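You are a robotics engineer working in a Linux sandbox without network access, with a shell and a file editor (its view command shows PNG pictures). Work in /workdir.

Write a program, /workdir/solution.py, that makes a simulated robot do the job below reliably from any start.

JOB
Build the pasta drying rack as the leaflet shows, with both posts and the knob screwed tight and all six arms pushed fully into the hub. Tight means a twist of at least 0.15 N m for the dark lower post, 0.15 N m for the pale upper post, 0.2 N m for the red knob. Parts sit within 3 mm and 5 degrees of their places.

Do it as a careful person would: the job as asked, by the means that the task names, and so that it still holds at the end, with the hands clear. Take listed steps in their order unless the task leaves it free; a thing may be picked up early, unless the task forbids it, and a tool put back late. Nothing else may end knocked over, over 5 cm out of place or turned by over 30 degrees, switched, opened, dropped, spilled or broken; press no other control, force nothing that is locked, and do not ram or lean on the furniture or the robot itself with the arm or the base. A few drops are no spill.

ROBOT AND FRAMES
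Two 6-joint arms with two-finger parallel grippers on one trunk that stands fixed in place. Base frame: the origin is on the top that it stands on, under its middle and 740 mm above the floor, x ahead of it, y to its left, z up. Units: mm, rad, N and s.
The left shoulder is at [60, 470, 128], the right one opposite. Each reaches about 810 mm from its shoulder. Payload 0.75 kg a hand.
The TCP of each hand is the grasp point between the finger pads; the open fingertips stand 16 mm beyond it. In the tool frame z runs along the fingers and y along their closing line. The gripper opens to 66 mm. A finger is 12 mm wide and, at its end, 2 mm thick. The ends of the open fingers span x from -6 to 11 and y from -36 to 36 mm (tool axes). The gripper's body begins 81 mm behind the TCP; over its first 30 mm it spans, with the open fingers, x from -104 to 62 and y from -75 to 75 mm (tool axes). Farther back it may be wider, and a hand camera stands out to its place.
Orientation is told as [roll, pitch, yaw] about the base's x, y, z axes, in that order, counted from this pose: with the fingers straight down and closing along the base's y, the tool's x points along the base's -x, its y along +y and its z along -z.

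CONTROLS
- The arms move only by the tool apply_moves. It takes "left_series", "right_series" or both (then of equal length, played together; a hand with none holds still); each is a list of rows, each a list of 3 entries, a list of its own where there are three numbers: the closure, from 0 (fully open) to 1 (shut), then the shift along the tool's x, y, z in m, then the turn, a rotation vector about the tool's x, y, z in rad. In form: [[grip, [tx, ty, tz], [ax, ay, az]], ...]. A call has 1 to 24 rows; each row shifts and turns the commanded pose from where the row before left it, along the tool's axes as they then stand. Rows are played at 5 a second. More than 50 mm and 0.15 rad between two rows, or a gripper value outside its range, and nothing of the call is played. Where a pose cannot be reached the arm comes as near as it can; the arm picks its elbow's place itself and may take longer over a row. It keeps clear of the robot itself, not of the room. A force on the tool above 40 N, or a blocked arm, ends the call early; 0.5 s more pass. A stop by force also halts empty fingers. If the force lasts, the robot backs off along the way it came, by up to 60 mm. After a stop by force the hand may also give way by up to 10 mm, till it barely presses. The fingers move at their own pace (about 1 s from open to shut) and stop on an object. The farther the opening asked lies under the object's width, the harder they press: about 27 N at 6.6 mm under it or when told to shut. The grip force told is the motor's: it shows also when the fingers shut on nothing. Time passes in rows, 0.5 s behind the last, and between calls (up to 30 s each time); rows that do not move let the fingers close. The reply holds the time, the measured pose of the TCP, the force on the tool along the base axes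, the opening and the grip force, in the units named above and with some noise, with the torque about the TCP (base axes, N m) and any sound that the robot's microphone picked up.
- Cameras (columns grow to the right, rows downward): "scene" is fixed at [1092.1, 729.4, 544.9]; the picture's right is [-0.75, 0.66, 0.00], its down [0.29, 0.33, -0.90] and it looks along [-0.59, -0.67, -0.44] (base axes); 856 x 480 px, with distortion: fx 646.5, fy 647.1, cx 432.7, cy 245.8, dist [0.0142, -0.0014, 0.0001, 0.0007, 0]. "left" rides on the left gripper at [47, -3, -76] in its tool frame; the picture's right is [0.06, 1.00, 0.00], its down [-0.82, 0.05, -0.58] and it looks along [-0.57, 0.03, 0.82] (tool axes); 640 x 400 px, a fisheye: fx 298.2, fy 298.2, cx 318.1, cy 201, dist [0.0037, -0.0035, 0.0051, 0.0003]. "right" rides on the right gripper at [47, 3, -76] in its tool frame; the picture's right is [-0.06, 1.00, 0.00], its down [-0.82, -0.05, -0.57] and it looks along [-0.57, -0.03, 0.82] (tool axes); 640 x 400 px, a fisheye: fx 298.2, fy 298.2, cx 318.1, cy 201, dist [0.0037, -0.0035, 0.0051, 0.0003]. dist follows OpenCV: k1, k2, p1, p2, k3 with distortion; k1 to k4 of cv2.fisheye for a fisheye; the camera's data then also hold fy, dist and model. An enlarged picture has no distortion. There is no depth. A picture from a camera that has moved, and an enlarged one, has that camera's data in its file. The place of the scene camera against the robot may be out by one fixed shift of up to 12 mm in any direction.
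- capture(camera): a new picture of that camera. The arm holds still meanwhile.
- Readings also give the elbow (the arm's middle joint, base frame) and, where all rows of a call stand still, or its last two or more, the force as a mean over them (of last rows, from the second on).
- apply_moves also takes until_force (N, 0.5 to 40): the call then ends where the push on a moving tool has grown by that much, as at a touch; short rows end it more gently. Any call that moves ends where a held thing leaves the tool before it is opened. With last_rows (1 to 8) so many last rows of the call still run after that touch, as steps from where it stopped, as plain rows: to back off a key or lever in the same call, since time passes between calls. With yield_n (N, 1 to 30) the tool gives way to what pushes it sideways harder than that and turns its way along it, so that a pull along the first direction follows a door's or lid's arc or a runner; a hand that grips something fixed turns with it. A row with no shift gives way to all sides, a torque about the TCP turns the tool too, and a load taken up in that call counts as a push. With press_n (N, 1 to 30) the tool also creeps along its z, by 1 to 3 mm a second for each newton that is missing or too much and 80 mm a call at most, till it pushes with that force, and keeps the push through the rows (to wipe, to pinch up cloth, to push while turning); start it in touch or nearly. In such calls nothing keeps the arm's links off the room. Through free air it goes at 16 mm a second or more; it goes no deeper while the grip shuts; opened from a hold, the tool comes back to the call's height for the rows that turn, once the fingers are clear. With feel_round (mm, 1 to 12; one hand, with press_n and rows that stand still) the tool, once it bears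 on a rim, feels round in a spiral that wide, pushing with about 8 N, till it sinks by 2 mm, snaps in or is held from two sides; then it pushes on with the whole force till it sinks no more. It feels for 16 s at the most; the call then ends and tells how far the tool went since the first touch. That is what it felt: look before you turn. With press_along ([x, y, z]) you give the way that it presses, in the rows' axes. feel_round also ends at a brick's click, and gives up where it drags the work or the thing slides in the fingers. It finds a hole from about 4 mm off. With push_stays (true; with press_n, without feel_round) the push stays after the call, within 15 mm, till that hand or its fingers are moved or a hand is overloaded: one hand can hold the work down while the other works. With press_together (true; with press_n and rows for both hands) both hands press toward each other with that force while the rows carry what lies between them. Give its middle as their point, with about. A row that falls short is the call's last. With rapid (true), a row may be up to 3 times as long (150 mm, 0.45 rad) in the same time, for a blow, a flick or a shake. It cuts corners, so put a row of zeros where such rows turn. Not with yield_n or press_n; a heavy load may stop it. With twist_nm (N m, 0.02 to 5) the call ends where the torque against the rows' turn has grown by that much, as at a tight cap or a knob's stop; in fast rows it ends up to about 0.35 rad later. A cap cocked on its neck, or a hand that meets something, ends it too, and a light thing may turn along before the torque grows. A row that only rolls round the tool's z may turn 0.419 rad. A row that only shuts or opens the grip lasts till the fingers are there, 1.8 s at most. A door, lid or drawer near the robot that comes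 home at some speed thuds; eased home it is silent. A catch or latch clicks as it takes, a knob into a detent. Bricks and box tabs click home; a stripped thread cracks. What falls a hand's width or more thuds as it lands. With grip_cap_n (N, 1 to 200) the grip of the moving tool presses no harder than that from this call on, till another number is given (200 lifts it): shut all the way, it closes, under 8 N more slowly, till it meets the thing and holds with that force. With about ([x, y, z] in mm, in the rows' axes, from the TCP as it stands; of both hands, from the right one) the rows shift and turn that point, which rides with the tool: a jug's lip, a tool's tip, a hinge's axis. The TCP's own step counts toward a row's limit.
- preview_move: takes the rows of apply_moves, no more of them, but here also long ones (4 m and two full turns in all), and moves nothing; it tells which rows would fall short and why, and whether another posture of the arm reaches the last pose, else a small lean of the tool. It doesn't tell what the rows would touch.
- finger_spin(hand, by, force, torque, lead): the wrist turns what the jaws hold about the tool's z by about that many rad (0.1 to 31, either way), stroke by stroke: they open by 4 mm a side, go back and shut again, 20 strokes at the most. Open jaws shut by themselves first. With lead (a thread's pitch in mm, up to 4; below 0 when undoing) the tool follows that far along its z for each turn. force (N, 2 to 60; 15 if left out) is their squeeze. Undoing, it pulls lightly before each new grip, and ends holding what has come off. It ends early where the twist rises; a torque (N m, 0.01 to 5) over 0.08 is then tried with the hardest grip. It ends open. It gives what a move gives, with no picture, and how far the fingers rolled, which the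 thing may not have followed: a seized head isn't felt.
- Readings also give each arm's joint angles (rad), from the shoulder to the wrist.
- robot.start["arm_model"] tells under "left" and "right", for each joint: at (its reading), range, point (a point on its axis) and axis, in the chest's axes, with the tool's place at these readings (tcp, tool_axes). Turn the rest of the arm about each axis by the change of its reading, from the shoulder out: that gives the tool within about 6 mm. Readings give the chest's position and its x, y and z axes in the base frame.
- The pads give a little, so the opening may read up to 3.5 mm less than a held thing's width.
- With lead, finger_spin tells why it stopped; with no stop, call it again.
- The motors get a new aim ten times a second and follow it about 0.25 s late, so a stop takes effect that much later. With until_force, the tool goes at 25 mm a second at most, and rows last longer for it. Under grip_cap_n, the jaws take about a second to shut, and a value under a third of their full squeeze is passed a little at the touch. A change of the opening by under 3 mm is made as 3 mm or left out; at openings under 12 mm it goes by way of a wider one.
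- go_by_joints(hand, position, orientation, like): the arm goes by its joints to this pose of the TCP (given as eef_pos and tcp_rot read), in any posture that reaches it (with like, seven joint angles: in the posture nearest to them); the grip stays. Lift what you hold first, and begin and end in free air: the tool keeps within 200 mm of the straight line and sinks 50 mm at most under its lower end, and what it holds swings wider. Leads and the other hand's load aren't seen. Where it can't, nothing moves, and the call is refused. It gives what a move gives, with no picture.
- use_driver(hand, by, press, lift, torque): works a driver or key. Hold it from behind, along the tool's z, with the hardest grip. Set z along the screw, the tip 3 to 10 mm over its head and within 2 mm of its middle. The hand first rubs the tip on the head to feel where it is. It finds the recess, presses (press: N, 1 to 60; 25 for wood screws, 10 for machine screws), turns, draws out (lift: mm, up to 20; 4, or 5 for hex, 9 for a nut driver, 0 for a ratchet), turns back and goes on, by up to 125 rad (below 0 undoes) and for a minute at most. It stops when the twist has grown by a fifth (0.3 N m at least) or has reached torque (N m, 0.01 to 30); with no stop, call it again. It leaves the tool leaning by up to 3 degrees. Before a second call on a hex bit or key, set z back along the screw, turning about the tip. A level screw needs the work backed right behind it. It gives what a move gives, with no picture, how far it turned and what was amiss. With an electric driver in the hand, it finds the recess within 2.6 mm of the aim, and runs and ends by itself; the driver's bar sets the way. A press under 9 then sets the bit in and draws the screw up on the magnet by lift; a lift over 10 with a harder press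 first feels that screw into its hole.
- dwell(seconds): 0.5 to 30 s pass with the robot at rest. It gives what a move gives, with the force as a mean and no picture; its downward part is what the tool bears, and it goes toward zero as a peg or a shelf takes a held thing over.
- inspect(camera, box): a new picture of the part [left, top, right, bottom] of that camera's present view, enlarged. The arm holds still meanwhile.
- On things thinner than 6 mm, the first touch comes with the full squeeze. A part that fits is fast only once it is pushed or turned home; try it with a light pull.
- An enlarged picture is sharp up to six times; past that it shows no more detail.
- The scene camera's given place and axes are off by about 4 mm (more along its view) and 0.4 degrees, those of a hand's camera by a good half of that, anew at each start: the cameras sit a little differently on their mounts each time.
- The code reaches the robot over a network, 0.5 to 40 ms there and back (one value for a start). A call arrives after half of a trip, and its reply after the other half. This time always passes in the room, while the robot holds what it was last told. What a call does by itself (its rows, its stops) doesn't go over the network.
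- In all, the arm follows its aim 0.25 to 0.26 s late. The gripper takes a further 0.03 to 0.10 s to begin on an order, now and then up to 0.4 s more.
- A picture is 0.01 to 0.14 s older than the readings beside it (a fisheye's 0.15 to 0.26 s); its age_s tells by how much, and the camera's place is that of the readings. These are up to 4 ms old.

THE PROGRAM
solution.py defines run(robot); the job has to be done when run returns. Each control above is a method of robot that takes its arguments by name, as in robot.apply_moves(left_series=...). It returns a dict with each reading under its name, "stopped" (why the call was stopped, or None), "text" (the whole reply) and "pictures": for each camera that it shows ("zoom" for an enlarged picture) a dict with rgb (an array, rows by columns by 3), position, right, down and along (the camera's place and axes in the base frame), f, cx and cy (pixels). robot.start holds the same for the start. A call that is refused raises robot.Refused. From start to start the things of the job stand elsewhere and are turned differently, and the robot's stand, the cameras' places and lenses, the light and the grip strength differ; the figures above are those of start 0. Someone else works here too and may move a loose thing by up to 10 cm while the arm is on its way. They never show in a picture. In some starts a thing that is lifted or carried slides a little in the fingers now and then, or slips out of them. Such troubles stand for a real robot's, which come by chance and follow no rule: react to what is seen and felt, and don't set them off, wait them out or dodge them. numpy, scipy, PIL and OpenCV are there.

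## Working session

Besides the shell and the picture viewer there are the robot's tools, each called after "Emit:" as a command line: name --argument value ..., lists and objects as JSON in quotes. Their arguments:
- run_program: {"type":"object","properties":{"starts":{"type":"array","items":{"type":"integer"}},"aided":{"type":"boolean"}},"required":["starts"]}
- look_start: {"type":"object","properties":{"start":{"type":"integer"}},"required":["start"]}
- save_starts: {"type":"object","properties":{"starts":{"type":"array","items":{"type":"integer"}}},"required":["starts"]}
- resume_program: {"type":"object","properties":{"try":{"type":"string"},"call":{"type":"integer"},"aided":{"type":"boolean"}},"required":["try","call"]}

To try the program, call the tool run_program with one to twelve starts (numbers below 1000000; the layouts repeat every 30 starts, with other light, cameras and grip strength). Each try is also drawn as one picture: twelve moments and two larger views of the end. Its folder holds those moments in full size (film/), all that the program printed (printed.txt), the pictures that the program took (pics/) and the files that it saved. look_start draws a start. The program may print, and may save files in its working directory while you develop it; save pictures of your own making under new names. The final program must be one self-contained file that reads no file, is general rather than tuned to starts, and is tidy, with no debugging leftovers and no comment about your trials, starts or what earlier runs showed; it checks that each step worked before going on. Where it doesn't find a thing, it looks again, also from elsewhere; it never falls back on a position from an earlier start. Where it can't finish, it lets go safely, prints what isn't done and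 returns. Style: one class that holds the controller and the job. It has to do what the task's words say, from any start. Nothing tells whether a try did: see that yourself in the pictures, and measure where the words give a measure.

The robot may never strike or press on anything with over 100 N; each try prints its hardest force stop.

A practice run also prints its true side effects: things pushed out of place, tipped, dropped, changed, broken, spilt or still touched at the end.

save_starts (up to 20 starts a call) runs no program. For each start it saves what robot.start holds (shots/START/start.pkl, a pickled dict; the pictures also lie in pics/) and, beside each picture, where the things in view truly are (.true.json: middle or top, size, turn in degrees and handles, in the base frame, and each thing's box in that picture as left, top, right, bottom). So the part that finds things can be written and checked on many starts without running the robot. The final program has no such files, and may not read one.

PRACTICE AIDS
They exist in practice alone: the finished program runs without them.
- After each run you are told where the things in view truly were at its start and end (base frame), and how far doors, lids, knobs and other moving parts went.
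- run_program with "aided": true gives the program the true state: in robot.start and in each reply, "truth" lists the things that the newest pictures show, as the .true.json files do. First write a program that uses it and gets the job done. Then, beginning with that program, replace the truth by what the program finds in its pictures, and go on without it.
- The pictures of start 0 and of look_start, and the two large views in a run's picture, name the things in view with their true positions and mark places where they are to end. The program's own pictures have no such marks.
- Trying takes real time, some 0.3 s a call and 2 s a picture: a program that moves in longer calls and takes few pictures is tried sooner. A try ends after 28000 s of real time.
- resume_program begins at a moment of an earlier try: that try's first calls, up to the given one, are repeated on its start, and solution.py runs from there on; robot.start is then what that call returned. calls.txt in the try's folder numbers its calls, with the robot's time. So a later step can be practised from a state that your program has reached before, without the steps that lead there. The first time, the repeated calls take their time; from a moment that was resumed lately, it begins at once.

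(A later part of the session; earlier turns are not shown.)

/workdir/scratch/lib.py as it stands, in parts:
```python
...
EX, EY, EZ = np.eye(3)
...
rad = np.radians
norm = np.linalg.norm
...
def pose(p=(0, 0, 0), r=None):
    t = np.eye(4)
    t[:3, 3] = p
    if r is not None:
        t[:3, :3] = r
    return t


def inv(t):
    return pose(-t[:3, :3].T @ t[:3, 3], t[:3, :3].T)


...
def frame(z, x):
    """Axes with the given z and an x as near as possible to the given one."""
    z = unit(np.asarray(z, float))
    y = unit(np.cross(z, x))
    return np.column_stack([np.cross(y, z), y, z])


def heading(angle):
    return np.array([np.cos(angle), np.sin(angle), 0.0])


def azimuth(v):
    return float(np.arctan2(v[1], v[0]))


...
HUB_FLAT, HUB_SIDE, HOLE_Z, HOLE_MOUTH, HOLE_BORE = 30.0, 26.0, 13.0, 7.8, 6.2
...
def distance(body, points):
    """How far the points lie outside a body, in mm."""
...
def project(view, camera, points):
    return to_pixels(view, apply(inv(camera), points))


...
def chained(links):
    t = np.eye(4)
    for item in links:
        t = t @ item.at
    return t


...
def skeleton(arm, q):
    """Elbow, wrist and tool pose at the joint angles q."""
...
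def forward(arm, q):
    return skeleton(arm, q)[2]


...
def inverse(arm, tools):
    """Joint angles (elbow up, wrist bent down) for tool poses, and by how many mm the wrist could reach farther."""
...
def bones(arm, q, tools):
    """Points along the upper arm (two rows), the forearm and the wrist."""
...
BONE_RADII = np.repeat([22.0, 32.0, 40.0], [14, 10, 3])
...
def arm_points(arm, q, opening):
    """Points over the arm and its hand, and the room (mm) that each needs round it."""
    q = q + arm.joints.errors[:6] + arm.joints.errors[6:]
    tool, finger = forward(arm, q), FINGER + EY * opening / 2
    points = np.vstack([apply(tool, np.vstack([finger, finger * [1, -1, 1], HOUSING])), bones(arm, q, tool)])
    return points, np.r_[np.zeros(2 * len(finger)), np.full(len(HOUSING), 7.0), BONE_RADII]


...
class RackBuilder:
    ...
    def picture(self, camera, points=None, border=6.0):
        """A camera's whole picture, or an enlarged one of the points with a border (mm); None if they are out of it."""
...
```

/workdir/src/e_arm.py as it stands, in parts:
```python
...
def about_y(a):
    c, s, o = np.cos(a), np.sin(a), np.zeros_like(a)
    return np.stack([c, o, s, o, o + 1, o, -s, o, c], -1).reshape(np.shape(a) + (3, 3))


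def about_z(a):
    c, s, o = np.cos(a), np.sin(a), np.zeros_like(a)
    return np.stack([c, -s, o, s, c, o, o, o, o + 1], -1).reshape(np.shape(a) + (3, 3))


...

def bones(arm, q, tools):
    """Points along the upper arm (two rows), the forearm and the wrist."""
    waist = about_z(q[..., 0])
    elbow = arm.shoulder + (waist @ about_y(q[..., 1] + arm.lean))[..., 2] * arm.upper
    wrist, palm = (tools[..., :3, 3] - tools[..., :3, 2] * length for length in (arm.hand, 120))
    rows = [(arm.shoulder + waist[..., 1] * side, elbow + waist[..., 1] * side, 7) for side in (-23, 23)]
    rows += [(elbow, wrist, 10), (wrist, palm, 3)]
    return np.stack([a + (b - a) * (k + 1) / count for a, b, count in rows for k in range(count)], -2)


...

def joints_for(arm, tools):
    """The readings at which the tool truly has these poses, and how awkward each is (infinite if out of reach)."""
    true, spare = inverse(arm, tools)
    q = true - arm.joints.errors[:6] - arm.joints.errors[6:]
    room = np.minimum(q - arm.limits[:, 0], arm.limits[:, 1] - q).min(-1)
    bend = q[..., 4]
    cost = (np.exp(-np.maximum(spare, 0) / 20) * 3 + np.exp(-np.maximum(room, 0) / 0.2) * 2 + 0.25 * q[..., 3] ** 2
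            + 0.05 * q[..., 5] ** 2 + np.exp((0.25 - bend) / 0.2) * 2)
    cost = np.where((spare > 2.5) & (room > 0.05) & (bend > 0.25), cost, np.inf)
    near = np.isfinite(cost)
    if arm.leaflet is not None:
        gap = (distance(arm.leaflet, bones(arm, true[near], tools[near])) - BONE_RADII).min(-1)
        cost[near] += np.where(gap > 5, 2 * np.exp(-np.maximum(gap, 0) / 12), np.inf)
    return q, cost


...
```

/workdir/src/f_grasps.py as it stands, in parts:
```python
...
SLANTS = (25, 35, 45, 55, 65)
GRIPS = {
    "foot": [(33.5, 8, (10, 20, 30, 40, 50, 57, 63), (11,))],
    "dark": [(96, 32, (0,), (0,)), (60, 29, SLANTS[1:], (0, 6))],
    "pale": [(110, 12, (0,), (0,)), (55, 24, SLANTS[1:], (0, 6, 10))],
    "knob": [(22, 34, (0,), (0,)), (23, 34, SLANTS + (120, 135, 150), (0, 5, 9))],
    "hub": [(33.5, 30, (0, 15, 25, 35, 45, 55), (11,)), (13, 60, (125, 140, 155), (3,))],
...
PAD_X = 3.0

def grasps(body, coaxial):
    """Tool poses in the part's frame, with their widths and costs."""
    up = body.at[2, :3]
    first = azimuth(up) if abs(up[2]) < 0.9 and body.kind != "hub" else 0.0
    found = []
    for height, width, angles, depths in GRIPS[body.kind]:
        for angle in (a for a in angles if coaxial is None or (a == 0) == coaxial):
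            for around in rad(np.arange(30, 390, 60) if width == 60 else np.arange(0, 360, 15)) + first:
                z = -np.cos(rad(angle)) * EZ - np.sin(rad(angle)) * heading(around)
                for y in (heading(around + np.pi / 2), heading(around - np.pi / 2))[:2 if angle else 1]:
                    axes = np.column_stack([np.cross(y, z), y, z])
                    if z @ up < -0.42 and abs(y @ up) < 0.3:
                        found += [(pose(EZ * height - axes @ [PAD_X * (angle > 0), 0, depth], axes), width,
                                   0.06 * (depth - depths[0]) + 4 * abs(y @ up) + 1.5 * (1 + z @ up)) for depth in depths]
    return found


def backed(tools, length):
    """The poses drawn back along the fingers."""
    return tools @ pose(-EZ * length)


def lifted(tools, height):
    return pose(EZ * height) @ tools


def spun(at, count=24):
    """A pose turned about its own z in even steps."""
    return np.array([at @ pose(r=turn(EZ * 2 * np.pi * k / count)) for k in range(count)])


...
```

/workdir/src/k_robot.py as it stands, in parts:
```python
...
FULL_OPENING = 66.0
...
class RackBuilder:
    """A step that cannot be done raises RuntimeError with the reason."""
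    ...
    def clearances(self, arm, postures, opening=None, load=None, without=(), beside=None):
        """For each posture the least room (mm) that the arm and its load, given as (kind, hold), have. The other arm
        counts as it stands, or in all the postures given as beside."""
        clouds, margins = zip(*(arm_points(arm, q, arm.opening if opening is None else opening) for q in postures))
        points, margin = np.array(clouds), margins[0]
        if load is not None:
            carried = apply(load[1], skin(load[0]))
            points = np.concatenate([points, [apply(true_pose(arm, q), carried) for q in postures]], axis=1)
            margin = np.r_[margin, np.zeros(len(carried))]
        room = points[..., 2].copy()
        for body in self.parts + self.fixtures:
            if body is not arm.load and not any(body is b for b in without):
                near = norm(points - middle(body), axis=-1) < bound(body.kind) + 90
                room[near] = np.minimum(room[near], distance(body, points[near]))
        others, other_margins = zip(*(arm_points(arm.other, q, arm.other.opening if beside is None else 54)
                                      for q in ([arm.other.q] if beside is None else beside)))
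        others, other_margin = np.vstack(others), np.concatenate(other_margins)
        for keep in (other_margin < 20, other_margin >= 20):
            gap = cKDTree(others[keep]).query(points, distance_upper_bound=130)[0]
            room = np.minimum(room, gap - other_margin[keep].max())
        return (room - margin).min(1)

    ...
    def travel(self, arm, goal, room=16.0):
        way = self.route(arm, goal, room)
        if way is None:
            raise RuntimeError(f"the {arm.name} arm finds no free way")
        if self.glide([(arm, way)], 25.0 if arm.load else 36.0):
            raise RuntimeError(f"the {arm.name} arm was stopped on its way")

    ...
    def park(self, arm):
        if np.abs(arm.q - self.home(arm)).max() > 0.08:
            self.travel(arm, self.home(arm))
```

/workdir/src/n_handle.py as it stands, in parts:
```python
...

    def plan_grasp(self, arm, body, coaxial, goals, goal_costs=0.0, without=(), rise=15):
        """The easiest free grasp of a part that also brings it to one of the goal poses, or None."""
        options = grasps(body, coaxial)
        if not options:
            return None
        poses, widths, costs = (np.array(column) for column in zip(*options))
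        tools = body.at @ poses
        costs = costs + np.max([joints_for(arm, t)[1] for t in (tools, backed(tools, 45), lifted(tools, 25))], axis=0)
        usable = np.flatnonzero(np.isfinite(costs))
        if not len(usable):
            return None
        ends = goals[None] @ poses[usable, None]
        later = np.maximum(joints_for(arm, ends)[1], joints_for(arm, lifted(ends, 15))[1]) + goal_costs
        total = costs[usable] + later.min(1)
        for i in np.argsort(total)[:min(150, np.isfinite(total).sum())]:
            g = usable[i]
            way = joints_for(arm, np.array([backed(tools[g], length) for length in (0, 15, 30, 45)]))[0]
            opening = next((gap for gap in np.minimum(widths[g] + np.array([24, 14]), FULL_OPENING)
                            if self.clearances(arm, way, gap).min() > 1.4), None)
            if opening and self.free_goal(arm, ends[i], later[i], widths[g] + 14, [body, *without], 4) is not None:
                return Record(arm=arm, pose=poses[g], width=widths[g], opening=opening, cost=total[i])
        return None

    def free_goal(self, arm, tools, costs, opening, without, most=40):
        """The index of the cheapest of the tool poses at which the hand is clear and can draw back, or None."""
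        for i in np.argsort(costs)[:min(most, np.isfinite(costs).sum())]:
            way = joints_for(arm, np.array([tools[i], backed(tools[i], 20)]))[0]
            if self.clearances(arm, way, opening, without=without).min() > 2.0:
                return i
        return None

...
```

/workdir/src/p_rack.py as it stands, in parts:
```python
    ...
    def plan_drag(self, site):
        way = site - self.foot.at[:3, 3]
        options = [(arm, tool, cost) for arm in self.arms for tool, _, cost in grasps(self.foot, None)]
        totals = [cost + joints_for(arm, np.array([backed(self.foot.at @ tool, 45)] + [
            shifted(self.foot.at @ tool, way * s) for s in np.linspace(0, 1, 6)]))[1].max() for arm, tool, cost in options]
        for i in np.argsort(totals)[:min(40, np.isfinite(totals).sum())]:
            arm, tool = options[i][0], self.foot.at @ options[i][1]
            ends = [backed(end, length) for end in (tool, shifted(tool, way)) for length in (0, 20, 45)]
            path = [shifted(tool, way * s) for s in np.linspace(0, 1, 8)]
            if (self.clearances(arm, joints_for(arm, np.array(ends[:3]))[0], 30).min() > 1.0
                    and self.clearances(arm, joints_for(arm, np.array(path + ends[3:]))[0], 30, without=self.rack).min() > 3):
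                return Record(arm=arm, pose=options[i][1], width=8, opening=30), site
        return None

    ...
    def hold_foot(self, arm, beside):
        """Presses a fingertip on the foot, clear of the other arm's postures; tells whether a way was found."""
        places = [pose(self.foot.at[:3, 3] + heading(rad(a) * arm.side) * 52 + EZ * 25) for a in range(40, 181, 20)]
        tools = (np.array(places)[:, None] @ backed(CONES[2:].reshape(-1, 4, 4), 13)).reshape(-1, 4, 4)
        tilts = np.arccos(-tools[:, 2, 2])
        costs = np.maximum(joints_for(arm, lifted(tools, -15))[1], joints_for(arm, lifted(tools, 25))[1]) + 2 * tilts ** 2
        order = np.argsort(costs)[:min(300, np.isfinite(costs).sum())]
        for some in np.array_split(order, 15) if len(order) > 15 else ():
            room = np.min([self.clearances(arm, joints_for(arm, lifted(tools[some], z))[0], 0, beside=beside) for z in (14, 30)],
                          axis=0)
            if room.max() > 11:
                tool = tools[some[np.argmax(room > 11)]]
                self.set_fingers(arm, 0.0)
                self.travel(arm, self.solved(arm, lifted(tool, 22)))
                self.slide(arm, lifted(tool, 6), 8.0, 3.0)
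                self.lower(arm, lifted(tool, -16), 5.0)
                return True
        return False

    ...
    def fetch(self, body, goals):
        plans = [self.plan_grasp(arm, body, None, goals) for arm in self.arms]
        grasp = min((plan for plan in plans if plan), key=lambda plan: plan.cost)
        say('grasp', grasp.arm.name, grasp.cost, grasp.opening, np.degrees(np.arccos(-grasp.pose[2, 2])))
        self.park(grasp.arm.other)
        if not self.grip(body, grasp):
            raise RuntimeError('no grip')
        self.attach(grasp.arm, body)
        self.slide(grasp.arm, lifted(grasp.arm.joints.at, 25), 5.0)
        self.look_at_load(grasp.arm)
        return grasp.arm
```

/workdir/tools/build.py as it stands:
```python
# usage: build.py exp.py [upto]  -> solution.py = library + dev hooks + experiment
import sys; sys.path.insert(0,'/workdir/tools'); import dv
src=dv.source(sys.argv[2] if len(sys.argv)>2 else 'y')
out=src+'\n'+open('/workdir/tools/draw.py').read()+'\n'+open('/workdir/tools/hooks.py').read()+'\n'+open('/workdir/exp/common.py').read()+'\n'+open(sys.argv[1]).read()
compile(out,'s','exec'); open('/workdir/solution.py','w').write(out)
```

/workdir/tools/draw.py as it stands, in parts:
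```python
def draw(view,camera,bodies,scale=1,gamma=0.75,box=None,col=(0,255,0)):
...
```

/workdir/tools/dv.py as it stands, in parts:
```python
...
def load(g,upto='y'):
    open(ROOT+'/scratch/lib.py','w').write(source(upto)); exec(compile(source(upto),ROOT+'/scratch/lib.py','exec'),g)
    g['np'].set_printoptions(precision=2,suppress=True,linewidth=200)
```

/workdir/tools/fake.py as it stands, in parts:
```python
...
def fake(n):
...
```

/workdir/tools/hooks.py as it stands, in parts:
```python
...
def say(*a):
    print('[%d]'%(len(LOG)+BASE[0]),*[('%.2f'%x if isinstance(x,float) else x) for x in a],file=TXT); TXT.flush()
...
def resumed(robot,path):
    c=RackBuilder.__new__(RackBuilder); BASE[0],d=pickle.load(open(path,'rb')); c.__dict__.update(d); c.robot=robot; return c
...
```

```bash
cd /workdir && cat > tools/lg.py <<'E'
import sys,time,copy; sys.path.insert(0,'/workdir/tools'); import dv; dv.load(globals()); exec(open('tools/draw.py').read()); exec(open('tools/fake.py').read())
def state(path):
    c=RackBuilder.__new__(RackBuilder); n,d=pickle.load(open(path,'rb')); c.__dict__.update(d); return c
def log(run): return pickle.load(open(f'runs/{run}/log.pkl','rb'))
E
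python3 - <<'E'
exec(open('tools/lg.py').read())
c=state('runs/017_start0/state_dark.pkl'); L=log('017_start0'); a=c.right
for d in L:
    if d['call']=='apply_moves' and (d['n']<100 or d['n']>222) :
        out=[]
        for k,a in enumerate(c.arms):
            p,m=arm_points(a,d['q'][k],50); g=distance(c.leaflet,p)-m; out.append('%.0f(%d)'%(g.min(),g.argmin()-len(m)))
        print(d['n'],out,d['left_opening'],d['left_ft_force'],d['left_eef_pos'])
a=cv2.imread('runs/017_start0/look_0237.jpg'); b=cv2.imread('runs/017_start0/look_0240.jpg'); f=cv2.imread('runs/017_start0/film.png')[600:]
cv2.imwrite('scratch/m.png',np.vstack([cv2.resize(np.hstack([a,b]),(1280,int(560*1280/(a.shape[1]+b.shape[1])))),f]))
E
```

```text
90 ['194(-27)', '98(-14)'] 30.3 [0.6, -0.3, -0.4] [287.2, 518.2, 255.5]
93 ['194(-27)', '93(-14)'] 30.3 [0.9, 0.2, 0.2] [287.2, 518.2, 255.5]
94 ['194(-27)', '93(-14)'] 30.3 [0.5, 0.6, -0.7] [287.2, 518.2, 255.5]
95 ['194(-27)', '93(-14)'] 30.3 [0.5, -0.6, 0.2] [287.2, 518.2, 255.5]
96 ['194(-27)', '11(-13)'] 30.3 [-0.3, 0.5, -0.2] [287.2, 518.2, 255.5]
97 ['194(-27)', '11(-13)'] 30.3 [0.0, 0.2, -0.8] [287.2, 518.2, 255.5]
98 ['194(-27)', '11(-13)'] 30.3 [-0.1, 0.4, 0.0] [287.2, 518.2, 255.5]
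99 ['194(-27)', '100(-14)'] 30.3 [0.0, -0.4, 0.0] [287.2, 518.2, 255.5]
223 ['194(-27)', '15(-13)'] 30.3 [-0.1, -0.4, -0.7] [287.2, 518.3, 255.5]
224 ['194(-27)', '14(-13)'] 30.3 [0.0, 0.1, 0.0] [287.2, 518.2, 255.5]
225 ['194(-27)', '100(-14)'] 30.3 [-0.6, 0.1, 0.0] [287.2, 518.2, 255.5]
226 ['194(-27)', '95(-14)'] 30.3 [0.0, -0.3, -0.6] [287.2, 518.3, 255.5]
229 ['194(-27)', '251(-20)'] 30.3 [-0.1, 0.4, -0.4] [287.2, 518.2, 255.5]
230 ['194(-27)', '251(-20)'] 30.3 [-0.1, 0.4, 0.4] [287.2, 518.2, 255.5]
234 ['157(-382)', '251(-20)'] 48.5 [-3.7, 0.2, 0.3] [413.1, 393.0, 62.8]
238 ['134(-382)', '251(-20)'] 48.5 [6.2, 1.5, 2.4] [412.5, 375.2, 39.5]
239 ['134(-382)', '251(-20)'] 48.5 [8.6, 1.4, -1.5] [412.2, 374.8, 40.0]
241 ['123(-382)', '251(-20)'] 48.5 [3.5, 0.8, 0.1] [410.4, 367.9, 26.3]
242 ['122(-382)', '251(-20)'] 48.5 [-5.5, -0.9, -0.5] [409.6, 367.1, 26.3]
243 ['124(-382)', '251(-20)'] 48.5 [-2.1, -0.2, -1.4] [411.6, 367.5, 27.0]
244 ['124(-382)', '251(-20)'] 27.4 [-0.6, 0.7, -0.8] [412.3, 367.0, 27.7]
245 ['124(-382)', '251(-20)'] 48.5 [-6.4, -0.8, -2.2] [412.0, 367.5, 27.4]
246 ['154(-382)', '251(-20)'] 48.5 [-1.8, -1.3, -2.6] [410.9, 390.9, 65.5]
```

View /workdir/scratch/m.png

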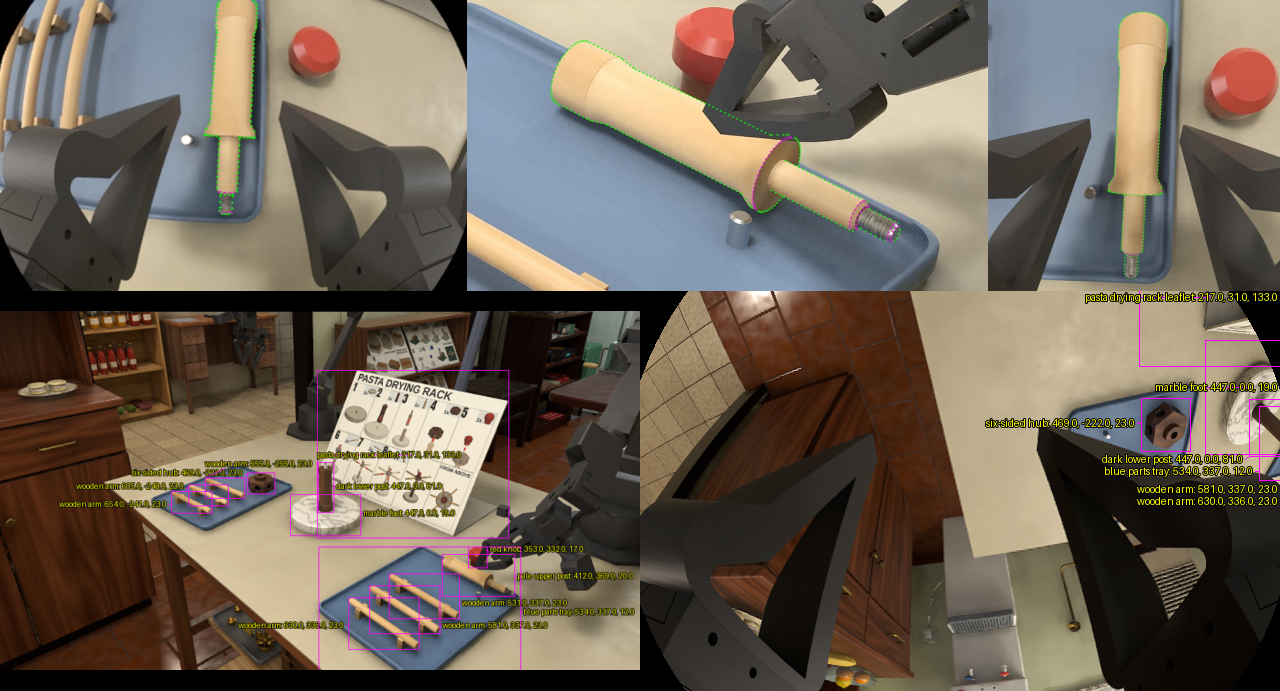

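```bash
cd /workdir && cat > exp/e14.py <<'E'
KEEP_PICS=True
def main(robot):
    c=resumed(robot,'/workdir/runs/015_start0/state_survey.pkl'); V=[]
    for a in c.arms:
        for q in ([-0.9*a.side,0.55,0.9,0,1.2,0],[0.3*a.side,0.4,0.7,0,1.2,0],[-0.2*a.side,0.2,1.0,0,1.2,0]):
            c.travel(a,np.array(q)); e,w,t=skeleton(a,a.q)
            v=c.picture(c.scene,np.array([a.shoulder,e,w]),70)
            if v is not None: V.append((a.name,a.q+a.joints.errors[:6],v.rgb,{k:x for k,x in v.__dict__.items() if k not in('links','chance','tones')},chained(v.links)))
        c.park(a)
    a,b=c.left,c.right
    c.travel(b,np.array([0.5,0.3,0.9,0,1.2,0])); c.travel(a,inverse(a,pose([420,200,330],frame([0,-1,-0.35],EZ)))[0])
    v=c.picture(a.camera); V.append((b.name,b.q+b.joints.errors[:6],v.rgb,{k:x for k,x in v.__dict__.items() if k not in('links','chance','tones')},chained(v.links)))
    pickle.dump(V,open('V.pkl','wb'))
E
python3 tools/build.py exp/e14.py; python3 - <<'E'
exec(open('tools/lg.py').read())
print([(d['n'],d['right_opening']) for d in log('015_start0') if 64<d['n']<90 and 'right_opening' in d][::3])
E
```

```text
[(65, 52.9), (70, 27.8), (75, 27.8), (78, 27.8), (81, 27.8), (88, 47.7)]
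```

Emit:
resume_program --try "015_start0" --call 30 --aided true

```text
start 0: the program ran to its end; ended at 112 s after 17 calls; force stops 0; side effects: none; picture: runs/018_start0/film.png
truly, at the start (base frame, mm): marble foot middle [563.0, 69.0, 19.0], turned -149.0 degrees; six-sided hub middle [469.0, -221.0, 23.0], turned 98.0 degrees; wooden arm middle [521.0, 338.0, 23.0], turned 90.0 degrees; wooden arm middle [556.0, -254.0, 23.0], turned 98.0 degrees; wooden arm middle [571.0, 338.0, 23.0], turned 90.0 degrees; wooden arm middle [605.0, -247.0, 23.0], turned 98.0 degrees; wooden arm middle [621.0, 338.0, 23.0], turned 90.0 degrees; wooden arm middle [655.0, -240.0, 23.0], turned 98.0 degrees; dark lower post middle [478.0, -321.0, 62.0], turned 98.0 degrees; pale upper post middle [407.0, 370.0, 20.0], turned -91.0 degrees; red knob middle [353.0, 332.0, 17.0], turned -30.0 degrees; pasta drying rack leaflet middle [218.0, 25.0, 133.0], turned 93.0 degrees; blue parts tray middle [524.0, 338.0, 12.0], turned 90.0 degrees
truly, at the end (base frame, mm): marble foot middle [563.0, 69.0, 19.0], turned -149.0 degrees; six-sided hub middle [469.0, -221.0, 23.0], turned 98.0 degrees; wooden arm middle [521.0, 338.0, 23.0], turned 90.0 degrees; wooden arm middle [556.0, -254.0, 23.0], turned 98.0 degrees; wooden arm middle [571.0, 338.0, 23.0], turned 90.0 degrees; wooden arm middle [605.0, -247.0, 23.0], turned 98.0 degrees; wooden arm middle [621.0, 338.0, 23.0], turned 90.0 degrees; wooden arm middle [655.0, -240.0, 23.0], turned 98.0 degrees; dark lower post middle [478.0, -321.0, 62.0], turned 98.0 degrees; pale upper post middle [407.0, 370.0, 20.0], turned -91.0 degrees; red knob middle [353.0, 332.0, 17.0], turned -30.0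 degrees; pasta drying rack leaflet middle [218.0, 25.0, 133.0], turned 93.0 degrees; blue parts tray middle [560.0, -254.0, 12.0], turned 98.0 degrees; blue parts tray middle [524.0, 338.0, 12.0], turned 90.0 degrees
```

```bash
cd /workdir && cat > scratch/b1.py <<'E'
exec(open('tools/lg.py').read())
c=state('runs/015_start0/state_survey.pkl'); V=pickle.load(open('runs/018_start0/V.pkl','rb')); ims=[]
for name,q,rgb,d,cam in V:
    a=getattr(c,name); v=Record(**d); im=(255*(rgb[:,:,::-1]/255.)**0.5).astype('u1').copy(); P=bones(a,q,forward(a,q)); m=np.zeros(im.shape[:2],'u1')
    for p,r in zip(P,BONE_RADII):
        u=project(v,cam,p); cv2.circle(m,tuple(u.round().astype(int).tolist()),int(r*v.focal[0]/norm(p-cam[:3,3])),255,-1)
    cv2.drawContours(im,cv2.findContours(m,cv2.RETR_LIST,cv2.CHAIN_APPROX_NONE)[0],-1,(0,255,0),1); ims.append(cv2.resize(im,(856,480)))
ims=ims[:6]+[ims[0]*0]*(6-len(ims)); cv2.imwrite('scratch/m.png',np.vstack([np.hstack(ims[i:i+2]) for i in (0,2,4)]))
E
python3 scratch/b1.py
```

```text
(no output)
```

View /workdir/scratch/m.png

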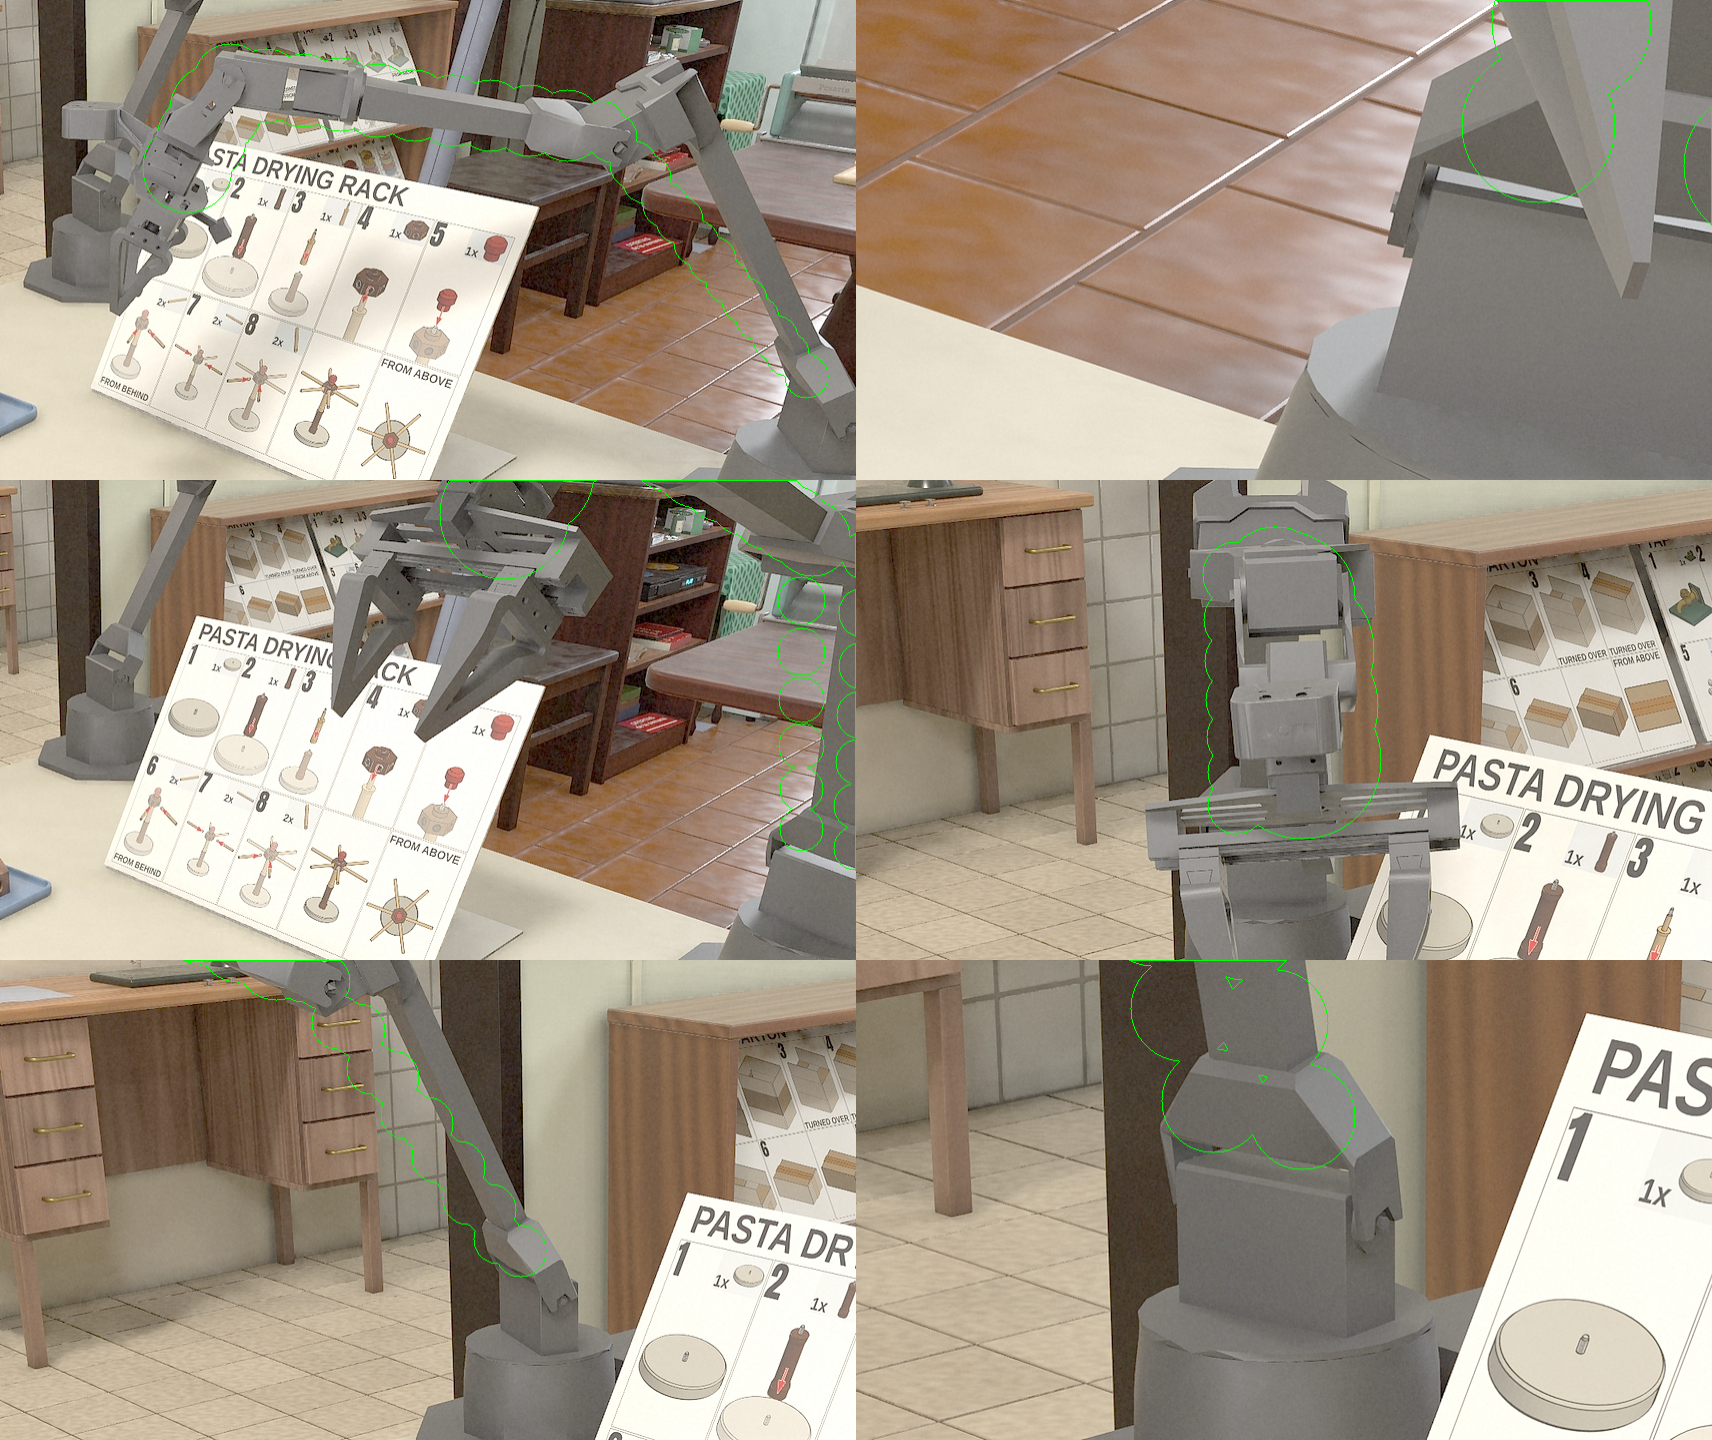

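```bash
cd /workdir && python3 - <<'E'
p='src/e_arm.py'; s=open(p).read()
old=s[s.index("def bones"):s.index("def joints_for")]
new='''# Balls that fill the arm: link (upper arm, forearm, wrist), share of its length, offset to the side, radius.
BONES = np.array([(0, s, side, 20) for s in np.linspace(0.2, 1, 11) for side in (-33, 0, 33)]
                 + [(1, s, side * np.interp(s, (0.2, 0.65), (33, 5)), 20) for s in np.linspace(0.08, 0.56, 7) for side in (-1, 0, 1)]
                 + [(1, s, 0, 31) for s in np.linspace(0.64, 1, 5)] + [(2, s, 0, 40) for s in (0.33, 0.66, 1)])
BONE_RADII = BONES[:, 3]


def bones(arm, q, tools):
    waist = about_z(q[..., 0])
    elbow = arm.shoulder + (waist @ about_y(q[..., 1] + arm.lean))[..., 2] * arm.upper
    joints = np.stack([arm.shoulder + 0 * elbow, elbow, *(tools[..., :3, 3] - tools[..., :3, 2] * d for d in (arm.hand, 120))], -2)
    index, share = BONES[:, 0].astype(int), BONES[:, 1:2]
    return joints[..., index, :] * (1 - share) + joints[..., index + 1, :] * share + waist[..., None, :, 1] * BONES[:, 2:3]


'''
s=s.replace(old,new)
open(p,'w').write(s)
p='src/k_robot.py'; s=open(p).read()
s=s.replace('''        for keep in (other_margin < 20, other_margin >= 20):
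            gap = cKDTree(others[keep]).query(points, distance_upper_bound=130)[0]
            room = np.minimum(room, gap - other_margin[keep].max())
''','''        for radius in np.unique(other_margin):
            room = np.minimum(room, cKDTree(others[other_margin == radius]).query(points, distance_upper_bound=110)[0] - radius - 3)
''')
open(p,'w').write(s)
p='src/f_grasps.py'; s=open(p).read()
s=s.replace('''"pale": [(110, 12, (0,), (0,)), (55, 24, SLANTS[1:], (0, 6, 10))],''','''"pale": [(111, 12, (0,) + SLANTS, (2, 7, 11)), (44, 24, (55, 65, 75), (2, 7, 11))],''')
old=s[s.index("def grasps"):s.index("def backed")]
new='''def grasps(body):
    """Tool poses in the part's frame, with their widths and costs."""
    up, found = body.at[2, :3], []
    for height, width, angles, depths in GRIPS[body.kind]:
        for angle in angles:
            if width == 2 * HUB_FLAT:
                arounds = rad(np.arange(30, 390, 60))
            elif abs(up[2]) < 0.9 and angle:
                arounds = azimuth(up) + rad(np.arange(-30, 31, 7.5))
            else:
                arounds = rad(np.arange(0, 360, 15))
            for around in arounds:
                z = -np.cos(rad(angle)) * EZ - np.sin(rad(angle)) * heading(around)
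                for y in (heading(around + np.pi / 2), heading(around - np.pi / 2))[:2 if angle else 1]:
                    axes = np.column_stack([np.cross(y, z), y, z])
                    if z @ up < -0.42 and abs(y @ up) < 0.4:
                        found += [(pose(EZ * height - axes @ [PAD_X * (angle > 0), 0, depth], axes), width,
                                   0.06 * (depth - depths[0]) + 3 * abs(y @ up) + 1.5 * (1 + z @ up)) for depth in depths]
    return found


'''
s=s.replace(old,new)
open(p,'w').write(s)
p='src/n_handle.py'; s=open(p).read()
old=s[s.index("    def plan_grasp"):s.index("    def free_goal")]
new='''    def plan_grasp(self, arm, body, goals, goal_costs=0.0, rise=15):
        """The easiest free grasp of a part that also brings it to one of the goal poses, or None."""
        poses, widths, costs = (np.array(column) for column in zip(*grasps(body)))
        tools = body.at @ poses
        costs = costs + np.max([joints_for(arm, t)[1] for t in (tools, backed(tools, 45), lifted(tools, 25))], axis=0)
        usable = np.flatnonzero(np.isfinite(costs))
        if not len(usable):
            return None
        ends = goals[None] @ poses[usable, None]
        later = np.maximum(joints_for(arm, ends)[1], joints_for(arm, lifted(ends, rise))[1]) + goal_costs
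        total = costs[usable] + later.min(1)
        for i in np.argsort(total)[:min(250, np.isfinite(total).sum())]:
            g = usable[i]
            opening = self.free_opening(arm, body, tools[g], widths[g])
            if opening and self.free_goal(arm, ends[i], later[i], widths[g] + 14, [body], 4) is not None:
                return Record(arm=arm, pose=poses[g], width=widths[g], opening=opening, cost=total[i])
        return None

    def free_opening(self, arm, body, tool, width):
        """An opening with which the fingers can get to a grasp and close there without meeting anything, or None."""
        way, best = joints_for(arm, np.array([backed(tool, length) for length in (0, 8, 18, 30, 45)]))[0], None
        for gap in np.minimum(width + np.arange(0, 25, 6), FULL_OPENING):
            if self.clearances(arm, way[:1], gap, without=[body])[0] < 1.4:
                break
            if gap > width + 5 and self.clearances(arm, way, gap).min() > 1.4:
                best = gap
        return best if best and best >= min(width + 12, FULL_OPENING) else None

'''
s=s.replace(old,new)
open(p,'w').write(s)
p='src/p_rack.py'; s=open(p).read()
s=s.replace("grasps(self.foot, None)","grasps(self.foot)").replace("self.plan_grasp(arm, body, None, goals)","self.plan_grasp(arm, body, goals)")
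s=s.replace('''            room = np.min([self.clearances(arm, joints_for(arm, lifted(tools[some], z))[0], 0, beside=beside) for z in (14, 30)],
                          axis=0)''','''            room = np.min([self.clearances(arm, joints_for(arm, lifted(tools[some], z))[0], 0, None, [self.foot], beside)
                           for z in (0, 25)], axis=0)''')
s=s.replace("say('grasp', grasp.arm.name, grasp.cost, grasp.opening, np.degrees(np.arccos(-grasp.pose[2, 2])))","say('grasp', grasp.arm.name, grasp.cost, grasp.width, grasp.opening, np.degrees(np.arccos(-grasp.pose[2, 2])), inv(grasp.pose)[:3, 3], (body.at @ grasp.pose)[2, :3])")
open(p,'w').write(s)
E
(python3 scratch/l4.py 0 2 4 5 6 7 > scratch/o1.txt 2>&1 &); python3 scratch/l4.py 10 11 12 13 14 > scratch/o2.txt 2>&1; sleep 8; cat scratch/o1.txt scratch/o2.txt | sed 's/np.float64//g'
python3 - <<'E'
exec(open('tools/lg.py').read())
c=state('runs/017_start0/state_dark.pkl'); t=time.time()
g=c.plan_grasp(c.left,c.pale,spun(lifted(c.foot.at,130))); print(g and (g.cost,g.width,g.opening,np.degrees(np.arccos(-g.pose[2,2])),g.pose[:3,3],(c.pale.at@g.pose)[2,:3]),time.time()-t)
E
```

```text
0 1s 2s [(0, (57.5), [430.0, 0.0], 'left', 30)] left 0 cost 15.6 room 22
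2 1s 3s [(0, (55.5), [390.0, 20.0], 'left', 40)] left 0 cost 14.0 room 14
4 1s 2s [(0, (2.9), [450.0, 0.0], 'right', 30)] left 0 cost 17.8 room 23
5 1s 4s [(2, (74.6), [430.0, 100.0], 'right', 50), (0, (1.8), [430.0, 80.0], 'right', 40)] left 0 cost 22.7 room 20
6 1s 2s [(0, (28.3), [410.0, -40.0], 'right', 30)] left 0 cost 15.9 room 16
7 1s 3s [(0, (191.2), [390.0, -40.0], 'left', 63)] left 0 cost 16.6 room 15
10 1s 3s [(0, (50.8), [390.0, 0.0], 'left', 20)] left 0 cost 13.2 room 15
11 1s 3s [(0, (77.4), [410.0, 40.0], 'left', 40)] left 0 cost 15.3 room 14
12 1s 3s [(0, (53.7), [410.0, 0.0], 'left', 30)] left 0 cost 14.5 room 18
13 1s 3s [(0, (49.8), [390.0, 40.0], 'left', 30)] left 0 cost 13.2 room 28
14 1s 2s [(0, (75.6), [430.0, -20.0], 'left', 30)] left 0 cost 17.3 room 11
(np.float64(0.9183913988688792), np.int64(12), np.float64(24.0), np.float64(54.99999999999999), array([ -0.08,   0.  , 114.6 ]), array([ 0.56, -0.  , -0.83])) 0.11065244674682617
```

View /workdir/runs/017_start0/look_0235.jpg

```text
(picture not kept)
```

```bash
cd /workdir && ls && wc -l src/*.py
```

```text
exp
pics
runs
scratch
shots
solution.py
src
start0
tools
   87 src/a_head.py
  243 src/b_shapes.py
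   99 src/c_views.py
  269 src/d_fit.py
  127 src/e_arm.py
   72 src/f_grasps.py
   97 src/g_find.py
  253 src/k_robot.py
  156 src/l_look.py
  130 src/n_handle.py
  213 src/p_rack.py
 1746 total
```

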